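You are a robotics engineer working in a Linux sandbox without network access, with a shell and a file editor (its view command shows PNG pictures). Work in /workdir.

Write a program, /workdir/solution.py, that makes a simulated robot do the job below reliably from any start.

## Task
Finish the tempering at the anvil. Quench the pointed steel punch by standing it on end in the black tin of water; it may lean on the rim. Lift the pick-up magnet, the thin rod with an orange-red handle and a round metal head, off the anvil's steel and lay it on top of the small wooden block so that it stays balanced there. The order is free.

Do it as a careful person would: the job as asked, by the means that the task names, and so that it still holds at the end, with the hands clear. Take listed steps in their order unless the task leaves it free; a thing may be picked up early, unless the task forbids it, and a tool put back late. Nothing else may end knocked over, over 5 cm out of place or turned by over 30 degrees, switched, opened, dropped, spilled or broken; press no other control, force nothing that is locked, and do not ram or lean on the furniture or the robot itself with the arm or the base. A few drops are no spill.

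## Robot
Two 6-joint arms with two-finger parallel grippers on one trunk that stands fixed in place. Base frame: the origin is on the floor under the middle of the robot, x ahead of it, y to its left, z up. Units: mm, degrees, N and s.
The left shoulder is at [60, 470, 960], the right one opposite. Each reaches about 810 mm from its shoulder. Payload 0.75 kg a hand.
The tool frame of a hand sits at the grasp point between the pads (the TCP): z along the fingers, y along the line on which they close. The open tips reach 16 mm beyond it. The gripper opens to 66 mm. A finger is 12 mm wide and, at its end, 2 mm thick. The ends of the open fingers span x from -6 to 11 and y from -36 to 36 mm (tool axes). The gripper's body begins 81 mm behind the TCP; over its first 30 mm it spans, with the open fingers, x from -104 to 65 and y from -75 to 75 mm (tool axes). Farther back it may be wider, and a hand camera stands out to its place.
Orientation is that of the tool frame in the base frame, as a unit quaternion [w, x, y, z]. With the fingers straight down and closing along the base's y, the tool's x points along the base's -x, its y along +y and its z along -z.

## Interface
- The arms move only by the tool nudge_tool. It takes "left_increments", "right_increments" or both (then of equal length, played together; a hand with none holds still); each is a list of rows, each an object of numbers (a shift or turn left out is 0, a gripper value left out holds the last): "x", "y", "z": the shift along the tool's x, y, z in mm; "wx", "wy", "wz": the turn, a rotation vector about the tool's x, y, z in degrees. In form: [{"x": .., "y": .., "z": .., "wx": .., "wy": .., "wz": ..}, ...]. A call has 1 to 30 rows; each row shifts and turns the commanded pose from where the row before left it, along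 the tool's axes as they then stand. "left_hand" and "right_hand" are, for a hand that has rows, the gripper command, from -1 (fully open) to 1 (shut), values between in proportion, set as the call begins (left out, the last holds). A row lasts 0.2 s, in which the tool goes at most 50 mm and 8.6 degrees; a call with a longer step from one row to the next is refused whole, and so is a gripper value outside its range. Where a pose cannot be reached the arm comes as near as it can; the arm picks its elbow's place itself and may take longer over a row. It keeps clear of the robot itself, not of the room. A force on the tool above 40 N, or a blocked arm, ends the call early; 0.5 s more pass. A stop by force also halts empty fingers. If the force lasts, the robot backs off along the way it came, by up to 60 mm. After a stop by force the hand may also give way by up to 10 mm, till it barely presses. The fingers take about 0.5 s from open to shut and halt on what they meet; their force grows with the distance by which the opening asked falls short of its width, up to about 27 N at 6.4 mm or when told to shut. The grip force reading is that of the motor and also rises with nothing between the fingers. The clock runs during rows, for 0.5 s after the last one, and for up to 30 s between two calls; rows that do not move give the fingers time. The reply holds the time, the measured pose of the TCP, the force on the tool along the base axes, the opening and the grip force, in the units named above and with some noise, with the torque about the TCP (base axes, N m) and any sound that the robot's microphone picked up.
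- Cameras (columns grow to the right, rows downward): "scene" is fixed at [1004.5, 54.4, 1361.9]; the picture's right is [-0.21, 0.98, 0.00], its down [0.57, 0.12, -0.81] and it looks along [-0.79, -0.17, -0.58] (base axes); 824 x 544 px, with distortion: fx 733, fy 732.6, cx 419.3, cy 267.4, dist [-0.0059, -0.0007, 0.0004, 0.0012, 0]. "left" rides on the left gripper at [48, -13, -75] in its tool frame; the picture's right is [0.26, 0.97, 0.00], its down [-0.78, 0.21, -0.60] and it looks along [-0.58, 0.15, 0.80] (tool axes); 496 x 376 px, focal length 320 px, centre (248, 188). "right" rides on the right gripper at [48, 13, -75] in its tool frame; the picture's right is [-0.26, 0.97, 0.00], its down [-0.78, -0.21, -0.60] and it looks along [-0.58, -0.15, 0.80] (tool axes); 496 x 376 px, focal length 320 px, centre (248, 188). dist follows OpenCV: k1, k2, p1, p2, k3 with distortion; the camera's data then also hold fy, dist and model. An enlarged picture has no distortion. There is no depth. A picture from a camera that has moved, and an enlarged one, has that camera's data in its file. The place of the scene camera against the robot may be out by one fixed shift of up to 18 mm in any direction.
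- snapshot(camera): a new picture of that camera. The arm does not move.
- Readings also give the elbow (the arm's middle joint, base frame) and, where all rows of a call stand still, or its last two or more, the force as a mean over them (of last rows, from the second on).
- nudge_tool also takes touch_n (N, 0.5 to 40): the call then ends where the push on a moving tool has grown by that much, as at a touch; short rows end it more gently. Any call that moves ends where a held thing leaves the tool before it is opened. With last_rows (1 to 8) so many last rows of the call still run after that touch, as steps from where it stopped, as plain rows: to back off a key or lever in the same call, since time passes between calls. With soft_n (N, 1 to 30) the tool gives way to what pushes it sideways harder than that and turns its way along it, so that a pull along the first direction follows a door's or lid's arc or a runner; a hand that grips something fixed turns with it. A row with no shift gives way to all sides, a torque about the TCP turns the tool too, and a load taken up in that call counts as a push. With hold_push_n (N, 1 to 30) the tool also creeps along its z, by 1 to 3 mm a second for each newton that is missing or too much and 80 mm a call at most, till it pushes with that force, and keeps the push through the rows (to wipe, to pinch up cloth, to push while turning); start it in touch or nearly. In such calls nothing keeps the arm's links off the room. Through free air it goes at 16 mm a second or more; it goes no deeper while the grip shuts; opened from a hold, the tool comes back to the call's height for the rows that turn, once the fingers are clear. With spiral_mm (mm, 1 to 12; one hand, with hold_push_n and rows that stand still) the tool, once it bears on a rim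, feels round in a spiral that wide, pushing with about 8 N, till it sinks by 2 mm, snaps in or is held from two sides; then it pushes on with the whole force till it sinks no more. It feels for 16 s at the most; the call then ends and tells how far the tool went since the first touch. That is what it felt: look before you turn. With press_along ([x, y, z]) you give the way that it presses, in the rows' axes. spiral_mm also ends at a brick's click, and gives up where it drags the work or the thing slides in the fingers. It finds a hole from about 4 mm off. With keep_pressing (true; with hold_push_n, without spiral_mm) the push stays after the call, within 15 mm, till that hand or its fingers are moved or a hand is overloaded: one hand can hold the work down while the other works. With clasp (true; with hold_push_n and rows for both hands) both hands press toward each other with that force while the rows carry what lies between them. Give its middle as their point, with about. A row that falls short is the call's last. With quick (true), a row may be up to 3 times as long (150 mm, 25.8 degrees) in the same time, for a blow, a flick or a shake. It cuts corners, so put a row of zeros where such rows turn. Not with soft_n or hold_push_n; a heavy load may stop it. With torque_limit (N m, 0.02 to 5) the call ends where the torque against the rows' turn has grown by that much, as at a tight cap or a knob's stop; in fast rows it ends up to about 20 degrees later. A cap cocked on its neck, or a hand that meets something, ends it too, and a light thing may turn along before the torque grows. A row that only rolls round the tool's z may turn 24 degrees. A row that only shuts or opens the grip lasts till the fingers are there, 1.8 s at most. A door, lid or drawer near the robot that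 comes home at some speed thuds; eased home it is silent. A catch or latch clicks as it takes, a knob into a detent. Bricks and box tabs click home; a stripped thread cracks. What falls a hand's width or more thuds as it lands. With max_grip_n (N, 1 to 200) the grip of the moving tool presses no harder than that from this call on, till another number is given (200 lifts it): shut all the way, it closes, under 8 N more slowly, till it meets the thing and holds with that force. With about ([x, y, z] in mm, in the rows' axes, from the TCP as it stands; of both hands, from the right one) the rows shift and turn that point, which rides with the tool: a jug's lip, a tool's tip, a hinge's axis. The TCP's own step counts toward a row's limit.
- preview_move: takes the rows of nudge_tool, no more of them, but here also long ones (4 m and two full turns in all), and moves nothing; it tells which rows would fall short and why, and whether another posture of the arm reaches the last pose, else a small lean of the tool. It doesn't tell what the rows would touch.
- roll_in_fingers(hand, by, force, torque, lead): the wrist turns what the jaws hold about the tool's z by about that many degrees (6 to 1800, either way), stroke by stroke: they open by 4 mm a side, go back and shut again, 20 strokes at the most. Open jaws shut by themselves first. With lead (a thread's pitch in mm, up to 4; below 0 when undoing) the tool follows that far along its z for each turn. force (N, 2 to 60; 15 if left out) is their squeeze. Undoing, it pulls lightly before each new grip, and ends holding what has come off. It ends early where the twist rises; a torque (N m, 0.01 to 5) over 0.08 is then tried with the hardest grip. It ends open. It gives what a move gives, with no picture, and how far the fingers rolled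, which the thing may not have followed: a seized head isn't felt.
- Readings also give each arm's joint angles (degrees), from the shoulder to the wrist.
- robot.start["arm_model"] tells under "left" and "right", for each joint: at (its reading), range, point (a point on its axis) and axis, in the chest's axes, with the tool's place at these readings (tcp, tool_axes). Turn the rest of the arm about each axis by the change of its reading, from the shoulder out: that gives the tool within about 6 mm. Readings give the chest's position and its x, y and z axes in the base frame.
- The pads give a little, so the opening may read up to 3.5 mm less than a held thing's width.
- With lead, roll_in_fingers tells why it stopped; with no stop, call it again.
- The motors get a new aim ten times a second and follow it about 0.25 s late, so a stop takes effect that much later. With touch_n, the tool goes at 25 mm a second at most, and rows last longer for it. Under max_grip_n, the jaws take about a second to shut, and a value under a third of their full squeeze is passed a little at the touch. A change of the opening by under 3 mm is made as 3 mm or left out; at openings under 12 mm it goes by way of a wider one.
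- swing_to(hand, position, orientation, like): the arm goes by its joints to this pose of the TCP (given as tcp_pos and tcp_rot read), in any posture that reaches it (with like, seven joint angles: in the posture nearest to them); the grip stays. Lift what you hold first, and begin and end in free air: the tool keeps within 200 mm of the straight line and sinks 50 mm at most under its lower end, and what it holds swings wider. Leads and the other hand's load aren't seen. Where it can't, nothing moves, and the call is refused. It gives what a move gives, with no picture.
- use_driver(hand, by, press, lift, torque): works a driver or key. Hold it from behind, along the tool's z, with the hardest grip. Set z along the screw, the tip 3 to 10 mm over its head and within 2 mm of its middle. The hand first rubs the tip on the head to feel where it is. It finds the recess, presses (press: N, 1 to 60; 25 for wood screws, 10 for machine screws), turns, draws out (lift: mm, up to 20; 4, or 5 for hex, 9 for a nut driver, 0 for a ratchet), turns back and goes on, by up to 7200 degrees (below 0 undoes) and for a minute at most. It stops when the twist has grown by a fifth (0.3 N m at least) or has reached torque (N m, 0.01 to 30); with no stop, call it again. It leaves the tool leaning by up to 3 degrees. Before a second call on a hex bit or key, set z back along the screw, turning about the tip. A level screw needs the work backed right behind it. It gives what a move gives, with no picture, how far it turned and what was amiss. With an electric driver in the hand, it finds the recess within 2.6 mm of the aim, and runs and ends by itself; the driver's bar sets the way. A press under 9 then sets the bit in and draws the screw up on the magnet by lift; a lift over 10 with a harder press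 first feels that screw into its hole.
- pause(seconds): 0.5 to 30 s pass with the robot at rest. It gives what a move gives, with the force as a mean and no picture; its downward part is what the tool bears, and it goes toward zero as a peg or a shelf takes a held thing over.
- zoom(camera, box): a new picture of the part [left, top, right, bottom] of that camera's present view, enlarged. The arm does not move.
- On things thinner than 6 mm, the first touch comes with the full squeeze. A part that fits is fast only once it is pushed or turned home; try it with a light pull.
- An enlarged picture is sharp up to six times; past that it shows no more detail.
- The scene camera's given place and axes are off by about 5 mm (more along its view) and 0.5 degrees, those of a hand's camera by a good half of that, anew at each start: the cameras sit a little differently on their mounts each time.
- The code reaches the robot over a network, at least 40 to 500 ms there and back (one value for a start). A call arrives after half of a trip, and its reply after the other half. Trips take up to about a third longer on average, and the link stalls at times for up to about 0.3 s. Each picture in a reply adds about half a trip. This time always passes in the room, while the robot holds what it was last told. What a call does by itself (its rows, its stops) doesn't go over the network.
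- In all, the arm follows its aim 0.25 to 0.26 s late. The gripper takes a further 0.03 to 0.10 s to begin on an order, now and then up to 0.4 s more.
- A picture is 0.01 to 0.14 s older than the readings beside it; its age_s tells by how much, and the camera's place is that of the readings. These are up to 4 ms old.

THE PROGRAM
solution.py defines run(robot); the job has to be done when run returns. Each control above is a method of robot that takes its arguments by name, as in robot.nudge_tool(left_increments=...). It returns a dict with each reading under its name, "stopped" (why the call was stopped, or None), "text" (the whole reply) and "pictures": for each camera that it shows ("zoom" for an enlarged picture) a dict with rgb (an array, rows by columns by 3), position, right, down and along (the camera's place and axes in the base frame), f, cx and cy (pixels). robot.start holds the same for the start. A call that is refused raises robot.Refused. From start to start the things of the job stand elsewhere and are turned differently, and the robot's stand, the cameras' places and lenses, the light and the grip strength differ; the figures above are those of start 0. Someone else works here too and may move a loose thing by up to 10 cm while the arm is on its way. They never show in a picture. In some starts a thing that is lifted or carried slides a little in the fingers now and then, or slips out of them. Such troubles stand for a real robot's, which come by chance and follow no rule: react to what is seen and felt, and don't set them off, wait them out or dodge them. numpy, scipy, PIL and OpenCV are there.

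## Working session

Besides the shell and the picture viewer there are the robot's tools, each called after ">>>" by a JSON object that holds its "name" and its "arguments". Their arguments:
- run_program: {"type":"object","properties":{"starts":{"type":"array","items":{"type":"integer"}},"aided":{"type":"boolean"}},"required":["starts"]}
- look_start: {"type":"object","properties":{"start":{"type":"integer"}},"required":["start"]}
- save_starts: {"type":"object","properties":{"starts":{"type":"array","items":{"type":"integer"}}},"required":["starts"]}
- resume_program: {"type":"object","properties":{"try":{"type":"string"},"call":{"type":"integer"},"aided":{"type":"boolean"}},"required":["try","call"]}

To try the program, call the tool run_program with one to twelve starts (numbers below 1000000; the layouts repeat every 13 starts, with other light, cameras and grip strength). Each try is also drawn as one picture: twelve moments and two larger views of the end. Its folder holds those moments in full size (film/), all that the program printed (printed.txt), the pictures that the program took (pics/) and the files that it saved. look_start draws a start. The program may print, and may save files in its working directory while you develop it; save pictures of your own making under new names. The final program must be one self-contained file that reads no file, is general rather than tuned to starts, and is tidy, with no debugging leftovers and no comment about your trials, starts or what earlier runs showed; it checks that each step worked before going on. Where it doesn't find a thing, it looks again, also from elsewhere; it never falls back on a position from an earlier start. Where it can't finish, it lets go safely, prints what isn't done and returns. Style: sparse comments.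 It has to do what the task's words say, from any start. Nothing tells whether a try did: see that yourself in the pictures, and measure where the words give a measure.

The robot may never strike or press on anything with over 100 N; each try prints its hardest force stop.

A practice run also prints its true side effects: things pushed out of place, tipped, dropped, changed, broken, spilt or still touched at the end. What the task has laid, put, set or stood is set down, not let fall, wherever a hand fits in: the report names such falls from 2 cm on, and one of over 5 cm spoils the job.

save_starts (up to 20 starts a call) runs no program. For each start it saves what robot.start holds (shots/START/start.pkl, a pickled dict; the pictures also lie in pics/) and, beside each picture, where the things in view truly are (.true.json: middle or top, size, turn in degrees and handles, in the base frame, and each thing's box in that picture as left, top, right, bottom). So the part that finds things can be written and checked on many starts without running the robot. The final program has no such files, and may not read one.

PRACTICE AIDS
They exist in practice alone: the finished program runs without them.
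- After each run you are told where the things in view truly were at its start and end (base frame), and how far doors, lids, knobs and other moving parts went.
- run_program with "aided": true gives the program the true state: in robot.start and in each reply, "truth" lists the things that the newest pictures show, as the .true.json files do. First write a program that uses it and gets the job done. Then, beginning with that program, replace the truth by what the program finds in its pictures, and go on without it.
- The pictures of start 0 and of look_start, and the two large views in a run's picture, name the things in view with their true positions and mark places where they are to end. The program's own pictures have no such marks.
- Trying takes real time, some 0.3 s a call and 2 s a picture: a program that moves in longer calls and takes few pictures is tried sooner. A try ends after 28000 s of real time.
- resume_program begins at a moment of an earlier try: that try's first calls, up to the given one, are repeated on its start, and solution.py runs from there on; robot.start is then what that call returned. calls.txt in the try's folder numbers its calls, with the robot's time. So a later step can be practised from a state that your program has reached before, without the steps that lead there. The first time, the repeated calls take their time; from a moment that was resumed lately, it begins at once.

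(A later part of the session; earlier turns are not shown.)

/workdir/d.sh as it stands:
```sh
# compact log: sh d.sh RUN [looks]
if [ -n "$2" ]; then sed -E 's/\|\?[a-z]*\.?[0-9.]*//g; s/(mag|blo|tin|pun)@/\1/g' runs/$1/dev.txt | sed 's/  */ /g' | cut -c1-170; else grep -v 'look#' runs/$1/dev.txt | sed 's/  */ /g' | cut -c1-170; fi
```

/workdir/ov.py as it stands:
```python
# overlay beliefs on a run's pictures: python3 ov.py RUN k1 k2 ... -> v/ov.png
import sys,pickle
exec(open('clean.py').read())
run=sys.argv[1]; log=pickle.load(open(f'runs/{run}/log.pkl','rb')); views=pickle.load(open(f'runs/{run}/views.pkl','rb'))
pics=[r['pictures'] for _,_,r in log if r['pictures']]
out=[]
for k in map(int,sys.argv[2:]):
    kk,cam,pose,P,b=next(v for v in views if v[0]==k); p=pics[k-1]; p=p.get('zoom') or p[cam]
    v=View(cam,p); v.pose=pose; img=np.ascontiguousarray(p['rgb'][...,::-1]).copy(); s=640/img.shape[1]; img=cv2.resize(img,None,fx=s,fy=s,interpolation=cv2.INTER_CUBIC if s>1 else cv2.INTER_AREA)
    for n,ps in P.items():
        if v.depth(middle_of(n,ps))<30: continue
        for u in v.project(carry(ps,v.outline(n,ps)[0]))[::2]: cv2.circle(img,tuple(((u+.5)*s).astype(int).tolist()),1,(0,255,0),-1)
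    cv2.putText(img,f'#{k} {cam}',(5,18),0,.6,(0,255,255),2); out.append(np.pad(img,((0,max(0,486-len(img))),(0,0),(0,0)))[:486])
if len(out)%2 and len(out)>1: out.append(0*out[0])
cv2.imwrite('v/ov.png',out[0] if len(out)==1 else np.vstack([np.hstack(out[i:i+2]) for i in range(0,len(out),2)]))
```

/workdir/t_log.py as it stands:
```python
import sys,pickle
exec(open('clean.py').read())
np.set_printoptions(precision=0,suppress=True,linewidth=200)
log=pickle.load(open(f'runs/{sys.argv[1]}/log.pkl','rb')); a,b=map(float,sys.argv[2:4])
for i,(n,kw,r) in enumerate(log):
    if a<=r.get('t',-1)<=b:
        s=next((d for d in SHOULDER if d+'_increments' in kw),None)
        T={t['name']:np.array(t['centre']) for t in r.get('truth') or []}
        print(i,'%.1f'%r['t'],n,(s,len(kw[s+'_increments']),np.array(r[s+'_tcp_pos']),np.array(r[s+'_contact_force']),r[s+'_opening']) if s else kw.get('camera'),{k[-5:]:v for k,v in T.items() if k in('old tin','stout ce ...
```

>>> {"name": "run_program", "arguments": {"starts": [125,127,128,129,132,133,134,135,136,137,138,139], "aided": true}}

```text
start 125: the program ran to its end; ended at 296 s after 145 calls; force stops 0; side effects: none; picture: runs/018_start125/film.png
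truly, at the start (base frame, mm): stout centre punch middle [445.0, 30.0, 731.0], turned 90.0 degrees; old tin middle [452.0, 165.0, 764.0], turned 67.0 degrees; pick-up magnet middle [498.0, 40.0, 728.0], turned 6.0 degrees; timber block middle [462.0, -82.0, 750.0], turned -73.0 degrees; magnet handle middle [505.0, -17.0, 728.0], slid to 85.0 (shut 0.0, open 85.0)
truly, at the end (base frame, mm): stout centre punch middle [435.0, 154.0, 780.0], turned 23.0 degrees; old tin middle [451.0, 165.0, 764.0], turned 67.0 degrees; pick-up magnet middle [443.0, -75.0, 788.0], turned -130.0 degrees; timber block middle [462.0, -82.0, 750.0], turned -73.0 degrees; gas forge cord middle [615.0, -480.0, 820.0]
truly, parts that move: magnet handle slides from 0 (shut) to 85 (open) mm: 85 at the start, 85 to 85 on the way, 85 at the end; magnet inner tube slides from 0 (shut) to 74 (open) mm: 74 at the start, 74 to 74 on the way, 74 at the end
The magnet is in its place.
The punch is in its place.

start 127: the program ran to its end; ended at 248 s after 124 calls; force stops 0; side effects: none; picture: runs/018_start127/film.png
truly, at the start (base frame, mm): stout centre punch middle [445.0, 30.0, 731.0], turned 90.0 degrees; old tin middle [482.0, 184.0, 764.0], turned 134.0 degrees; pick-up magnet middle [498.0, 39.0, 728.0], turned 6.0 degrees; timber block middle [534.0, -172.0, 750.0], turned -13.0 degrees; magnet handle middle [505.0, -17.0, 728.0], slid to 85.0 (shut 0.0, open 85.0); magnet inner tube middle [502.0, 11.0, 728.0], slid to 74.0 (shut 0.0, open 74.0); gas forge plug middle [512.0, -455.0, 930.0], turned 90.0 degrees
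truly, at the end (base frame, mm): stout centre punch middle [469.0, 166.0, 781.0], turned 43.0 degrees; old tin middle [482.0, 184.0, 764.0], turned 134.0 degrees; pick-up magnet middle [542.0, -147.0, 788.0], turned -10.0 degrees; timber block middle [534.0, -172.0, 750.0], turned -13.0 degrees; gas forge plug middle [512.0, -455.0, 930.0], turned 90.0 degrees; gas forge cord middle [615.0, -481.0, 820.0]; magnet handle middle [532.0, -204.0, 788.0], slid to 85.0 (shut 0.0, open 85.0)
truly, parts that move: magnet handle slides from 0 (shut) to 85 (open) mm: 85 at the start, 85 to 85 on the way, 85 at the end; magnet inner tube slides from 0 (shut) to 74 (open) mm: 74 at the start, 74 to 74 on the way, 74 at the end
The magnet is in its place.
The punch is in its place.

start 128: the program ran to its end; ended at 427 s after 154 calls; force stops 0; side effects: none; picture: runs/018_start128/film.png
truly, at the start (base frame, mm): stout centre punch middle [445.0, -70.0, 731.0], turned 90.0 degrees; old tin middle [495.0, 59.0, 764.0], turned -98.0 degrees; pick-up magnet middle [498.0, -60.0, 728.0], turned 6.0 degrees; timber block middle [492.0, -300.0, 750.0], turned 50.0 degrees; magnet handle middle [505.0, -117.0, 728.0], slid to 85.0 (shut 0.0, open 85.0)
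truly, at the end (base frame, mm): stout centre punch middle [497.0, 66.0, 773.0], turned -112.0 degrees; old tin middle [507.0, 66.0, 764.0], turned -104.0 degrees; pick-up magnet middle [502.0, -278.0, 788.0], turned -20.0 degrees; timber block middle [493.0, -300.0, 750.0], turned 50.0 degrees; gas forge plug middle [512.0, -555.0, 930.0], turned 90.0 degrees; magnet handle middle [482.0, -332.0, 788.0], slid to 85.0 (shut 0.0, open 85.0); magnet inner tube middle [492.0, -305.0, 788.0], slid to 74.0 (shut 0.0, open 74.0); gas forge cord middle [615.0, -580.0, 820.0]
truly, parts that move: magnet handle slides from 0 (shut) to 85 (open) mm: 85 at the start, 85 to 85 on the way, 85 at the end; magnet inner tube slides from 0 (shut) to 74 (open) mm: 74 at the start, 74 to 74 on the way, 74 at the end
the punch slipped out of the fingers
the punch can't be made out
the punch can't be made out
the punch can't be made out
the punch can't be made out
the punch can't be made out
The magnet is in its place.
The punch is NOT in its place.

start 129: the program ran to its end; ended at 249 s after 117 calls; force stops 0; side effects: none; picture: runs/018_start129/film.png
truly, at the start (base frame, mm): stout centre punch middle [445.0, 30.0, 731.0], turned 90.0 degrees; old tin middle [450.0, 176.0, 764.0], turned 35.0 degrees; pick-up magnet middle [498.0, 40.0, 728.0], turned 6.0 degrees; timber block middle [533.0, -125.0, 750.0], turned 164.0 degrees; magnet handle middle [505.0, -17.0, 728.0], slid to 85.0 (shut 0.0, open 85.0)
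truly, at the end (base frame, mm): stout centre punch middle [429.0, 165.0, 781.0], turned 50.0 degrees; old tin middle [450.0, 176.0, 764.0], turned 35.0 degrees; pick-up magnet middle [547.0, -104.0, 788.0], turned -30.0 degrees; timber block middle [533.0, -125.0, 750.0], turned 164.0 degrees; magnet handle middle [518.0, -154.0, 788.0], slid to 85.0 (shut 0.0, open 85.0)
truly, parts that move: magnet handle slides from 0 (shut) to 85 (open) mm: 85 at the start, 85 to 85 on the way, 85 at the end; magnet inner tube slides from 0 (shut) to 74 (open) mm: 74 at the start, 74 to 74 on the way, 74 at the end
The magnet is in its place.
The punch is in its place.

start 132: the program ran to its end; ended at 307 s after 131 calls; force stops 0; side effects: none; picture: runs/018_start132/film.png
truly, at the start (base frame, mm): stout centre punch middle [432.0, -26.0, 731.0], turned -81.0 degrees; old tin middle [461.0, 133.0, 764.0], turned -47.0 degrees; pick-up magnet middle [498.0, -11.0, 728.0], turned 6.0 degrees; timber block middle [494.0, -261.0, 750.0], turned -31.0 degrees; magnet handle middle [505.0, -67.0, 728.0], slid to 85.0 (shut 0.0, open 85.0)
truly, at the end (base frame, mm): stout centre punch middle [447.0, 115.0, 781.0], turned 46.0 degrees; old tin middle [461.0, 133.0, 764.0], turned -47.0 degrees; pick-up magnet middle [493.0, -238.0, 788.0], turned 10.0 degrees; timber block middle [494.0, -261.0, 750.0], turned -31.0 degrees; magnet handle middle [503.0, -294.0, 788.0], slid to 85.0 (shut 0.0, open 85.0); gas forge cord middle [615.0, -531.0, 820.0]
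truly, parts that move: magnet handle slides from 0 (shut) to 85 (open) mm: 85 at the start, 85 to 85 on the way, 85 at the end; magnet inner tube slides from 0 (shut) to 74 (open) mm: 74 at the start, 74 to 74 on the way, 74 at the end
the magnet has moved
The magnet is in its place.
The punch is in its place.

start 133: the program ran to its end; ended at 248 s after 119 calls; force stops 0; side effects: none; picture: runs/018_start133/film.png
truly, at the start (base frame, mm): stout centre punch middle [495.0, -70.0, 731.0], turned 90.0 degrees; old tin middle [539.0, 94.0, 764.0], turned -160.0 degrees; pick-up magnet middle [548.0, -60.0, 728.0], turned 6.0 degrees; timber block middle [506.0, -184.0, 750.0], turned 63.0 degrees; magnet handle middle [555.0, -117.0, 728.0], slid to 85.0 (shut 0.0, open 85.0); magnet inner tube middle [552.0, -89.0, 728.0], slid to 74.0 (shut 0.0, open 74.0)
truly, at the end (base frame, mm): stout centre punch middle [552.0, 76.0, 780.0], turned 114.0 degrees; old tin middle [541.0, 94.0, 764.0], turned -159.0 degrees; pick-up magnet middle [488.0, -174.0, 788.0], turned 70.0 degrees; timber block middle [506.0, -184.0, 750.0], turned 63.0 degrees; magnet inner tube middle [515.0, -183.0, 788.0], slid to 74.0 (shut 0.0, open 74.0); magnet handle middle [542.0, -193.0, 788.0], slid to 85.0 (shut 0.0, open 85.0)
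truly, parts that move: magnet handle slides from 0 (shut) to 85 (open) mm: 85 at the start, 85 to 85 on the way, 85 at the end; magnet inner tube slides from 0 (shut) to 74 (open) mm: 74 at the start, 74 to 74 on the way, 74 at the end
The magnet is in its place.
The punch is in its place.

start 134: the program ran to its end; ended at 276 s after 114 calls; force stops 0; side effects: none; picture: runs/018_start134/film.png
truly, at the start (base frame, mm): stout centre punch middle [492.0, -43.0, 731.0], turned 106.0 degrees; old tin middle [507.0, 152.0, 764.0], turned -170.0 degrees; pick-up magnet middle [548.0, -10.0, 728.0], turned 6.0 degrees; timber block middle [532.0, -168.0, 750.0], turned 110.0 degrees; gas forge plug middle [562.0, -505.0, 930.0], turned 90.0 degrees; magnet inner tube middle [552.0, -39.0, 728.0], slid to 74.0 (shut 0.0, open 74.0); magnet handle middle [555.0, -67.0, 728.0], slid to 85.0 (shut 0.0, open 85.0)
truly, at the end (base frame, mm): stout centre punch middle [498.0, 134.0, 779.0], turned 59.0 degrees; old tin middle [507.0, 151.0, 764.0], turned -170.0 degrees; pick-up magnet middle [549.0, -150.0, 788.0], turned -40.0 degrees; timber block middle [532.0, -168.0, 750.0], turned 110.0 degrees; gas forge plug middle [562.0, -505.0, 930.0], turned 90.0 degrees; magnet handle middle [512.0, -194.0, 788.0], slid to 85.0 (shut 0.0, open 85.0); gas forge cord middle [665.0, -530.0, 820.0]
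truly, parts that move: magnet inner tube slides from 0 (shut) to 74 (open) mm: 74 at the start, 74 to 74 on the way, 74 at the end; magnet handle slides from 0 (shut) to 85 (open) mm: 85 at the start, 85 to 85 on the way, 85 at the end
The magnet is in its place.
The punch is in its place.

start 135: the program ran to its end; ended at 257 s after 124 calls; force stops 0; side effects: none; picture: runs/018_start135/film.png
truly, at the start (base frame, mm): stout centre punch middle [445.0, 30.0, 731.0], turned 90.0 degrees; old tin middle [478.0, 177.0, 764.0], turned -66.0 degrees; pick-up magnet middle [498.0, 39.0, 728.0], turned 6.0 degrees; timber block middle [482.0, -110.0, 750.0], turned -131.0 degrees; gas forge plug middle [512.0, -455.0, 930.0], turned 90.0 degrees; magnet handle middle [505.0, -17.0, 728.0], slid to 85.0 (shut 0.0, open 85.0)
truly, at the end (base frame, mm): stout centre punch middle [462.0, 165.0, 779.0], turned 23.0 degrees; old tin middle [478.0, 177.0, 764.0], turned -66.0 degrees; pick-up magnet middle [495.0, -89.0, 788.0], turned -30.0 degrees; timber block middle [482.0, -110.0, 750.0], turned -131.0 degrees; magnet handle middle [467.0, -139.0, 788.0], slid to 85.0 (shut 0.0, open 85.0)
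truly, parts that move: magnet handle slides from 0 (shut) to 85 (open) mm: 85 at the start, 85 to 85 on the way, 85 at the end; magnet inner tube slides from 0 (shut) to 74 (open) mm: 74 at the start, 74 to 74 on the way, 74 at the end
the magnet has moved
The magnet is in its place.
The punch is in its place.

start 136: the program ran to its end; ended at 245 s after 125 calls; force stops 0; side effects: none; picture: runs/018_start136/film.png
truly, at the start (base frame, mm): stout centre punch middle [445.0, 30.0, 731.0], turned 90.0 degrees; old tin middle [475.0, 160.0, 764.0], turned -69.0 degrees; pick-up magnet middle [498.0, 39.0, 728.0], turned 6.0 degrees; timber block middle [485.0, -120.0, 750.0], turned 90.0 degrees; magnet handle middle [505.0, -17.0, 728.0], slid to 85.0 (shut 0.0, open 85.0)
truly, at the end (base frame, mm): stout centre punch middle [467.0, 143.0, 779.0], turned 40.0 degrees; old tin middle [475.0, 160.0, 764.0], turned -69.0 degrees; pick-up magnet middle [502.0, -103.0, 788.0], turned -40.0 degrees; timber block middle [485.0, -120.0, 750.0], turned 90.0 degrees; magnet handle middle [466.0, -147.0, 788.0], slid to 85.0 (shut 0.0, open 85.0)
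truly, parts that move: magnet handle slides from 0 (shut) to 85 (open) mm: 85 at the start, 85 to 85 on the way, 85 at the end; magnet inner tube slides from 0 (shut) to 74 (open) mm: 74 at the start, 74 to 74 on the way, 74 at the end
The magnet is in its place.
The punch is in its place.

start 137: the program ran to its end; ended at 241 s after 117 calls; force stops 0; side effects: none; picture: runs/018_start137/film.png
truly, at the start (base frame, mm): stout centre punch middle [495.0, 69.0, 731.0], turned 101.0 degrees; old tin middle [500.0, 205.0, 764.0], turned 169.0 degrees; pick-up magnet middle [548.0, 39.0, 728.0], turned 6.0 degrees; timber block middle [513.0, -110.0, 750.0], turned 146.0 degrees; magnet handle middle [555.0, -17.0, 728.0], slid to 85.0 (shut 0.0, open 85.0)
truly, at the end (base frame, mm): stout centre punch middle [487.0, 186.0, 781.0], turned 46.0 degrees; old tin middle [500.0, 205.0, 764.0], turned 170.0 degrees; pick-up magnet middle [506.0, -92.0, 788.0], turned 22.0 degrees; timber block middle [512.0, -110.0, 750.0], turned 146.0 degrees
truly, parts that move: magnet handle slides from 0 (shut) to 85 (open) mm: 85 at the start, 85 to 85 on the way, 85 at the end; magnet inner tube slides from 0 (shut) to 74 (open) mm: 74 at the start, 74 to 74 on the way, 74 at the end
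the punch has moved
The magnet is in its place.
The punch is in its place.

start 138: the program ran to its end; ended at 246 s after 118 calls; force stops 0; side effects: none; picture: runs/018_start138/film.png
truly, at the start (base frame, mm): stout centre punch middle [445.0, 30.0, 731.0], turned 90.0 degrees; old tin middle [452.0, 165.0, 764.0], turned 67.0 degrees; pick-up magnet middle [498.0, 39.0, 728.0], turned 6.0 degrees; timber block middle [462.0, -82.0, 750.0], turned -73.0 degrees; magnet handle middle [505.0, -17.0, 728.0], slid to 85.0 (shut 0.0, open 85.0)
truly, at the end (base frame, mm): stout centre punch middle [435.0, 158.0, 779.0], turned 13.0 degrees; old tin middle [451.0, 165.0, 764.0], turned 67.0 degrees; pick-up magnet middle [447.0, -73.0, 788.0], turned 60.0 degrees; timber block middle [462.0, -82.0, 750.0], turned -73.0 degrees; gas forge cord middle [615.0, -481.0, 820.0]
truly, parts that move: magnet handle slides from 0 (shut) to 85 (open) mm: 85 at the start, 85 to 85 on the way, 85 at the end; magnet inner tube slides from 0 (shut) to 74 (open) mm: 74 at the start, 74 to 74 on the way, 74 at the end
The magnet is in its place.
The punch is in its place.

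start 139: the program ran to its end; ended at 173 s after 85 calls; force stops 0; side effects: none; picture: runs/018_start139/film.png
truly, at the start (base frame, mm): stout centre punch middle [499.0, -49.0, 731.0], turned -94.0 degrees; old tin middle [534.0, 133.0, 764.0], turned -129.0 degrees; pick-up magnet middle [548.0, -11.0, 728.0], turned 6.0 degrees; timber block middle [528.0, -246.0, 750.0], turned 173.0 degrees; magnet inner tube middle [552.0, -39.0, 728.0], slid to 74.0 (shut 0.0, open 74.0); magnet handle middle [555.0, -67.0, 728.0], slid to 85.0 (shut 0.0, open 85.0)
truly, at the end (base frame, mm): stout centre punch middle [555.0, 127.0, 781.0], turned 157.0 degrees; old tin middle [534.0, 133.0, 764.0], turned -129.0 degrees; pick-up magnet middle [549.0, -231.0, 788.0], turned -50.0 degrees; timber block middle [528.0, -246.0, 750.0], turned 173.0 degrees; magnet handle middle [506.0, -268.0, 788.0], slid to 85.0 (shut 0.0, open 85.0); magnet inner tube middle [527.0, -249.0, 788.0], slid to 74.0 (shut 0.0, open 74.0); gas forge cord middle [665.0, -531.0, 820.0]
truly, parts that move: magnet inner tube slides from 0 (shut) to 74 (open) mm: 74 at the start, 74 to 74 on the way, 74 at the end; magnet handle slides from 0 (shut) to 85 (open) mm: 85 at the start, 85 to 85 on the way, 85 at the end
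The magnet is in its place.
The punch is in its place.
```

```bash
cd /workdir && sh d.sh 018_start128 looks | grep -n -B14 -A16 'slipped' | cut -c1-170; for s in 132 135 137; do sh d.sh 018_start$s looks | grep -B4 'TROUBLE'; done
```

```text
27- 92 sink 32 False at [ 0. 0.2 31.9] rot 0.2 Fmax 16
28- 92 look#18 right pun.71| => bloa[1,1,0] magb[0,-2,0] tina[2,1,1] puna[1,1,0] lead 1.24 0.97
29- 92 look#19 scene tin.61| => bloa[1,1,0] magb[0,-2,0] tina[2,0,1] puna[1,1,0] lead 1.24 0.97
30- 97 sink 20 False at [-2.2 -1.7 17.7] rot 0.7 Fmax 15
31- 101 sink 2.5 False at [1.6 0.3 0.9] rot 0.1 Fmax 16
32- 103 shut 21.4
33- 106 look#20 right |pun.62|pun.45|pun.49|pun.67|pun.43 => bloa[1,1,0] magb[0,-2,0] tina[2,0,1] punr[2,2,10] lead 1.24 0.97
34- 106 place punch tin [514. 66. 786.] h=-160 lean 6
35- 115 look#21 right |pun.33||pun.27|pun.34|pun.33|pun.31 => bloa[1,1,0] magb[0,-2,0] tina[2,0,1] punr[-18,-5,-4] lead 1.24 0.97
36- 115 look#22 scene tin.59|pun.10||pun.30|pun.26|pun.22|pun.36 => bloa[1,1,0] magb[0,-2,0] tina[2,0,1] punr[-17,-5,-3] lead 1.24 0.97
37- 121 look#23 left tin.59|pun.12||pun.27|pun.36|pun.23|pun.20 => bloa[1,0,0] magb[0,-3,0] tina[2,0,1] punr[-17,-5,-4] lead 1.24 0.97
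38- 132 sink 18 False at [ 1.7 1. 21.6] rot 0.9 Fmax 21
39- 135 STOPPED stopped in row 1 (right hand): the held thing left the tool; the commanded pose is now the measured one [array([59., 57.])]
40- 141 sink -8 True at [ 1.6 2.4 -4. ] rot 0.9 Fmax 22
41: 142 TROUBLE the punch slipped out of the fingers
42- 149 look#24 scene blo.83 mag.75 tin.17|blo.83 mag.74| => bloa[1,1,0] magb[0,-3,0] tina[2,0,0] lead 1.24 0.97
43- 161 look#25 right tin.60| => bloa[1,1,0] magb[0,-3,0] tina[2,0,0] lead 1.24 0.97
44- 173 look#26 left blo.79 mag.44 tin.65| => bloa[2,-1,0] magb[1,-4,0] tina[4,-2,0] lead 1.24 0.97
45- 181 look#27 scene blo.81 mag.76 tin.59| => bloa[2,-1,0] magb[1,-4,0] tina[4,-2,1] lead 1.24 0.97
46- 188 look#28 right tin.61| => bloa[2,-1,0] magb[1,-4,0] tina[4,-2,0] lead 1.24 0.97
47- 197 look#29 left tin.69| => bloa[2,-1,0] magb[1,-5,0] tina[4,-2,1] lead 1.24 0.97
48- 204 look#30 scene blo.83 mag.76 tin.59| => bloa[2,-1,0] magb[1,-4,0] tina[4,-2,1] lead 1.24 0.97
49- 204 TROUBLE the punch can't be made out
50- 204 look#31 scene blo.83 mag.76 tin.59| => bloa[2,-1,0] magb[1,-4,0] tina[4,-2,1] lead 1.24 0.97
51- 217 look#32 right tin.60| => bloa[2,-1,0] magb[1,-4,0] tina[4,-2,1] lead 1.24 0.97
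52- 230 look#33 left blo.77 mag.49 tin.66| => bloa[2,-1,0] magb[1,-4,0] tina[4,-2,1] lead 1.24 0.97
53- 237 look#34 scene blo.83 mag.75 tin.59| => bloa[2,-1,0] magb[1,-4,0] tina[4,-2,1] lead 1.24 0.97
54- 244 look#35 right tin.62| => bloa[2,-1,0] magb[1,-4,0] tina[4,-2,1] lead 1.24 0.97
55- 253 look#36 left tin.69| => bloa[2,-1,0] magb[1,-4,0] tina[4,-2,1] lead 1.24 0.97
56- 259 look#37 scene blo.83 mag.75 tin.59| => bloa[2,-1,0] magb[1,-4,0] tina[4,-2,1] lead 1.24 0.97
57- 259 TROUBLE the punch can't be made out
 100 look#17 scene mag.47 pun.71| => bloa[6,-2,0] magb[6,-4,1] tina[4,1,1] puna[4,0,2] lead 1.59 1.22
 110 sink 32 False at [-0.6 -0.2 32.4] rot 0.2 Fmax 20
 110 look#18 left blo.75 mag.38 pun.41|blo.72| => bloa[4,0,1] maga[-79,68,-59] tina[1,3,1] puna[2,1,1] lead 0.01 1.22
 110 look#19 scene mag.10 pun.68|pun.68| => bloa[4,0,1] maga[-79,68,-59] tina[1,3,1] puna[2,1,1] lead 0.01 1.22
 110 TROUBLE the magnet has moved
 22 look#6 scene blo.88 mag.86 tin.69 pun.81| => bloa[-1,4,0] maga[0,1,0] tina[1,3,0] puna[0,4,0] lead 1.21 1.04
 29 sink 32 False at [ 0. 0.5 32.4] rot 0.3 Fmax 30
 29 look#7 right blo.90 mag.94 pun.57| => bloa[-3,3,0] maga[-2,0,0] tina[-2,2,0] puna[-5,3,0] lead 1.25 1.04
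 29 look#8 scene blo.88 mag.97 tin.71| => bloa[-3,3,0] maga[-2,0,0] tina[-2,2,0] puna[-5,3,0] lead 1.31 1.04
 29 TROUBLE the magnet has moved
 188 look#31 left |pun.49|pun.53|pun.36|pun.59|pun.42 => bloa[7,-5,0] magb[7,-6,0] tina[9,-6,1] punl[8,-2,5] lead 2.22 2.79
 188 place punch tin [499. 187. 785.] h=50 lean 12
 196 look#32 left blo.80 mag.61|pun.49|pun.49|pun.56|pun.42|pun.45 => bloa[6,-5,0] magb[8,-7,0] tina[9,-6,2] punl[7,-3,0] lead 2.22 2.79
 196 look#33 scene tin.64|pun.76|pun.87|pun.40|pun.14|pun.27 => bloa[6,-5,0] magb[8,-7,0] tina[8,-7,2] punl[6,-3,-2] lead 2.22 2.79
 196 TROUBLE the punch has moved
```

View /workdir/runs/018_start128/film.png

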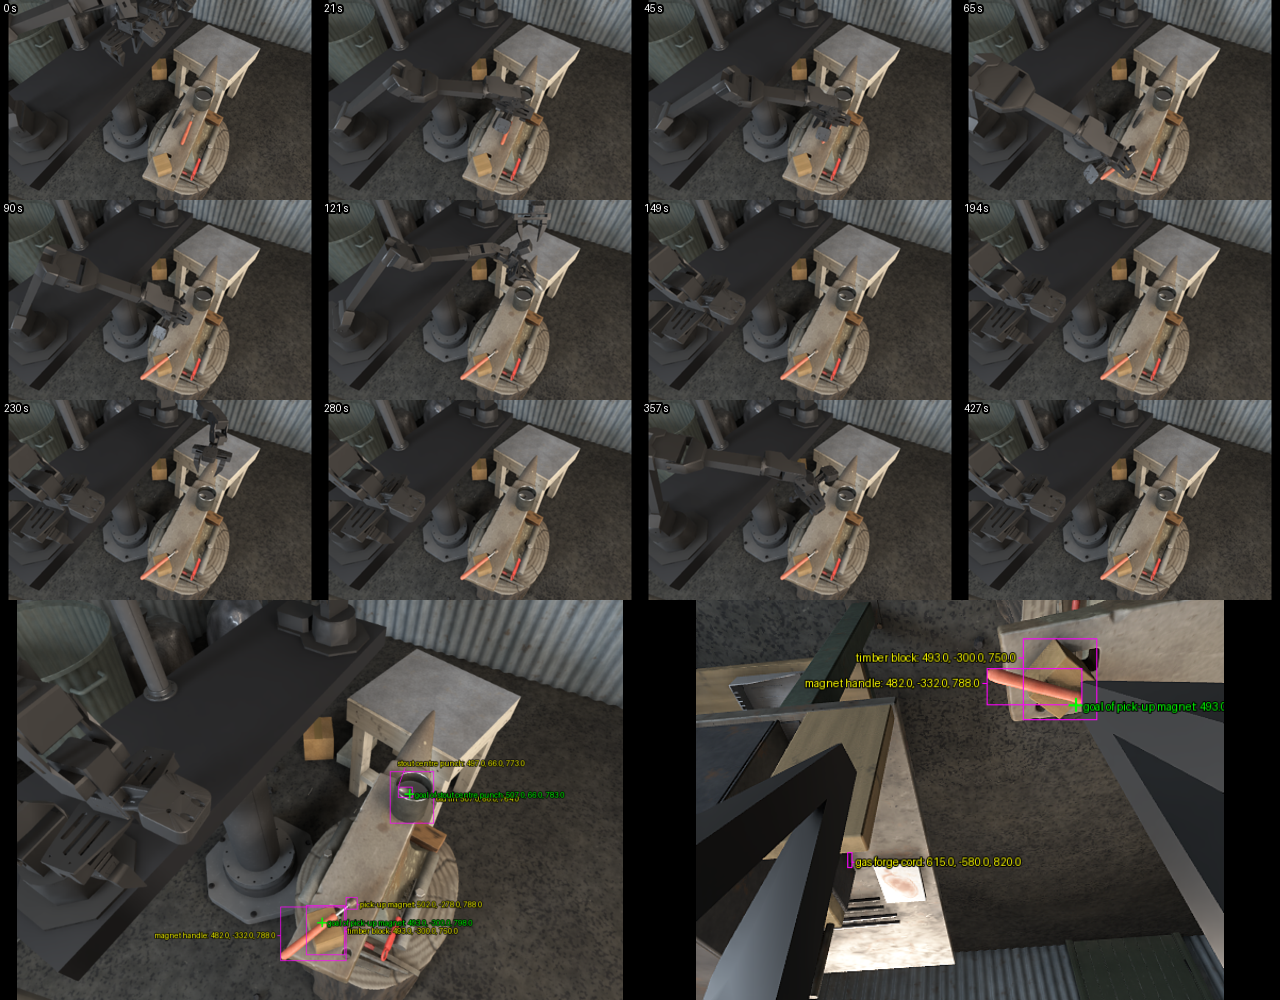

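```bash
cd /workdir && sh d.sh 018_start128 | sed -n '7,9p'; python3 t_log.py 018_start128 100 150 | cut -c1-190; python3 ov.py 018_start128 20 21 22 23 25 27
```

```text
 58 sink 18 False at [-0.1 -0.7 19.8] rot 0.5 Fmax 17
 64 sink -8 True at [ 1.4 0.9 -0.5] rot 0.7 Fmax 19
 72 grip punch right s=20 a=24 r=0 flip=True lee 23
55 100.6 nudge_tool ('right', 2, array([ 443., -106.,  734.]), array([-7., -5.,  6.]), 39.8) {'punch': array([445., -70., 731.]), 'd tin': array([495.,  59., 764.]), 'andle': array([ 482., -
56 101.8 nudge_tool ('right', 3, array([ 444., -106.,  734.]), array([ 3.,  3., -4.]), 39.8) {'punch': array([445., -70., 731.]), 'd tin': array([495.,  59., 764.]), 'andle': array([ 482., -
57 103.1 nudge_tool ('right', 2, array([ 444., -106.,  734.]), array([8., 6., 1.]), 21.4) {'punch': array([447., -69., 731.]), 'd tin': array([495.,  59., 764.]), 'andle': array([ 482., -332
58 105.5 nudge_tool ('right', 9, array([ 445., -106.,  764.]), array([ 12.,  10., -13.]), 21.4) {'punch': array([447., -70., 749.]), 'd tin': array([495.,  59., 764.]), 'andle': array([ 482.
60 113.1 nudge_tool ('right', 30, array([494.,  38., 935.]), array([ -9., -14.,  -1.]), 21.4) {'punch': array([509.,  39., 891.]), 'd tin': array([495.,  59., 764.]), 'andle': array([ 482., 
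61 115.2 nudge_tool ('right', 7, array([503.,  73., 927.]), array([1., 2., 3.]), 21.4) {'punch': array([531.,  70., 887.]), 'd tin': array([495.,  59., 764.]), 'andle': array([ 482., -332., 
64 120.8 nudge_tool ('left', 10, array([427., 209., 980.]), array([ 2., -1.,  7.]), 65.9) {'punch': array([530.,  70., 884.]), 'd tin': array([495.,  59., 764.]), 'andle': array([ 482., -332
66 124.9 nudge_tool ('left', 11, array([ 343.,  423., 1094.]), array([  1.,  -1., -10.]), 65.9) {'punch': array([530.,  70., 883.]), 'd tin': array([495.,  59., 764.]), 'andle': array([ 482.
67 126.8 nudge_tool ('right', 6, array([502.,  74., 896.]), array([2., 4., 2.]), 21.1) {'punch': array([530.,  71., 856.]), 'd tin': array([495.,  59., 764.]), 'andle': array([ 482., -332., 
68 128.2 nudge_tool ('right', 4, array([502.,  73., 874.]), array([2., 4., 2.]), 21.1) {'punch': array([531.,  69., 835.]), 'd tin': array([495.,  59., 764.]), 'andle': array([ 482., -332., 
69 129.7 nudge_tool ('right', 4, array([504.,  73., 853.]), array([ -6., -10.,   7.]), 21.1) {'punch': array([537.,  71., 819.]), 'd tin': array([495.,  59., 764.]), 'andle': array([ 482., -
70 131.2 nudge_tool ('right', 4, array([504.,  74., 848.]), array([ -8., -13.,   8.]), 21.1) {'punch': array([540.,  74., 818.]), 'd tin': array([495.,  59., 764.]), 'andle': array([ 482., -
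71 132.4 nudge_tool ('right', 3, array([504.,  75., 847.]), array([-5., -7.,  7.]), 21.1) {'punch': array([541.,  75., 817.]), 'd tin': array([495.,  59., 764.]), 'andle': array([ 482., -332
72 133.7 nudge_tool ('right', 3, array([504.,  76., 833.]), array([ -7., -13.,   5.]), 0.0) {'punch': array([541.,  77., 813.]), 'd tin': array([506.,  64., 772.]), 'andle': array([ 482., -3
73 134.6 nudge_tool ('right', 3, array([503.,  75., 830.]), array([-3., -5.,  0.]), 0.0) {'punch': array([497.,  66., 773.]), 'd tin': array([507.,  66., 764.]), 'andle': array([ 482., -332.
74 137.7 nudge_tool ('right', 12, array([503.,  76., 825.]), array([-3., -2.,  5.]), 0.0) {'punch': array([497.,  66., 773.]), 'd tin': array([507.,  66., 764.]), 'andle': array([ 482., -332
75 139.1 nudge_tool ('right', 4, array([502.,  75., 822.]), array([ -7., -10.,   7.]), 0.0) {'punch': array([497.,  66., 773.]), 'd tin': array([507.,  66., 764.]), 'andle': array([ 482., -3
76 140.6 nudge_tool ('right', 4, array([504.,  77., 821.]), array([-10., -17.,  10.]), 0.0) {'punch': array([497.,  66., 773.]), 'd tin': array([507.,  66., 764.]), 'andle': array([ 482., -3
77 142.1 nudge_tool ('right', 4, array([504.,  77., 822.]), array([ 4.,  6., -5.]), 0.0) {'punch': array([497.,  66., 773.]), 'd tin': array([507.,  66., 764.]), 'andle': array([ 482., -332.
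78 148.8 nudge_tool ('right', 30, array([ 348., -426., 1099.]), array([13.,  3.,  5.]), 0.0) {'punch': array([497.,  66., 773.]), 'd tin': array([507.,  66., 764.]), 'andle': array([ 482., -
```

View /workdir/v/ov.png

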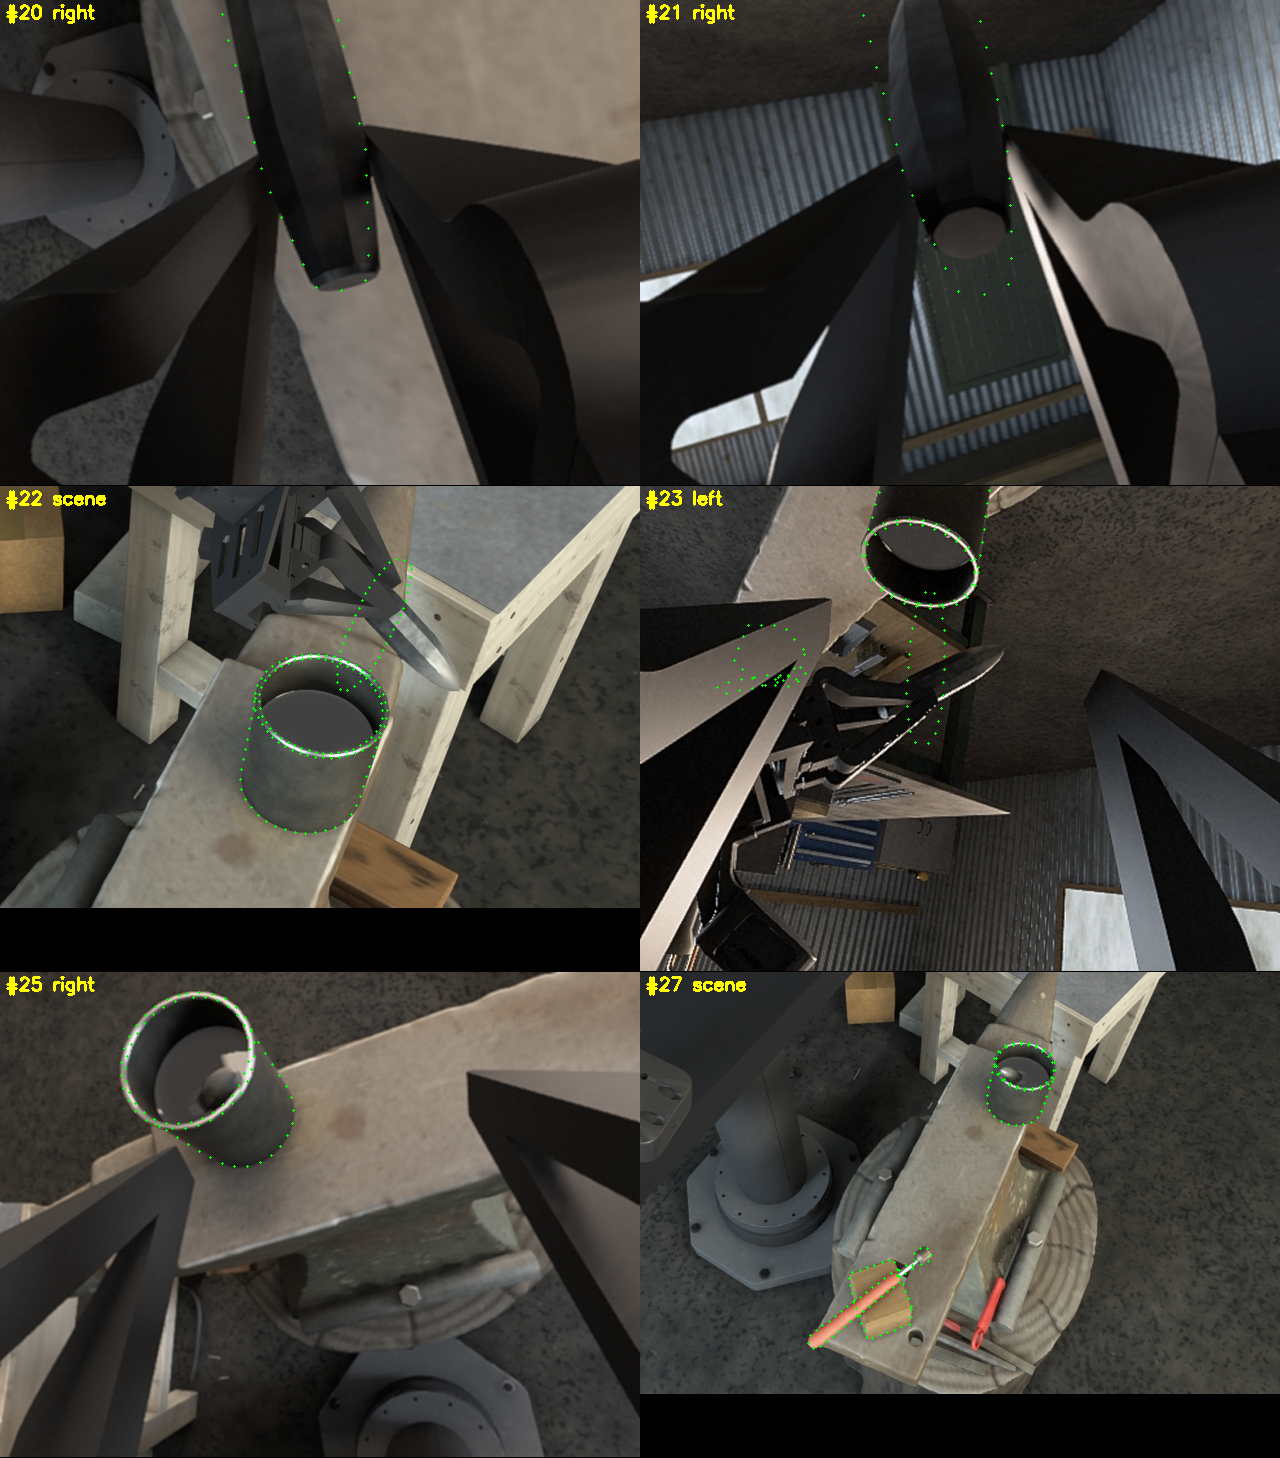

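```bash
cd /workdir && grep 'look#1[6-9] \|look#2[0-2] ' runs/018_start132/dev.txt | cut -c1-260; python3 ov.py 018_start132 16 18
```

```text
  100 look#16 left blo.78 mag.42 pun.60|blo.69 pun.43||?bmag.46|?amag.38|?amag.40|?bmag.29|?apun.44|?apun.46|?apun.33|?apun.32|?apun.39|?apun.38 => blo@a[6,-2,0] mag@b[6,-5,1] tin@a[5,2,1] pun@a[2,-1,1] lead 1.59 0.91
  100 look#17 scene mag.47 pun.71||?apun.72|?apun.67|?apun.47|?apun.48|?apun.72|?apun.68 => blo@a[6,-2,0] mag@b[6,-4,1] tin@a[4,1,1] pun@a[4,0,2] lead 1.59 1.22
  110 look#18 left blo.75 mag.38 pun.41|blo.72||?amag.45|?amag.45|?amag.43|?amag.49|?apun.46|?apun.47|?amag.49|?amag.46 => blo@a[4,0,1] mag@a[-79,68,-59] tin@a[1,3,1] pun@a[2,1,1] lead 0.01 1.22
  110 look#19 scene mag.10 pun.68|pun.68||?apun.68|?apun.63|?apun.36|?apun.45|?apun.68|?apun.64 => blo@a[4,0,1] mag@a[-79,68,-59] tin@a[1,3,1] pun@a[2,1,1] lead 0.01 1.22
  123 look#20 scene blo.66 mag.12 pun.62|blo.66 pun.62||?bmag.76|?amag.55|?bmag.64|?amag.28|?apun.63|?apun.61 => blo@a[4,0,1] mag@b[5,-3,1] tin@a[1,2,1] pun@a[2,1,1] lead 0.00 1.22
  131 look#21 right blo.92 mag.76||?bmag.76|?bmag.68|?bmag.44|?bmag.39 => blo@a[4,0,0] mag@b[4,-3,1] tin@a[1,2,1] pun@a[2,1,1] lead 0.00 1.22
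  146 look#22 right blo.77 pun.71||?apun.70|?apun.69|?apun.44|?apun.36|?apun.70|?apun.68 => blo@a[3,0,0] mag@b[4,-3,1] tin@a[1,2,1] pun@a[2,1,1] lead 0.00 1.22
```

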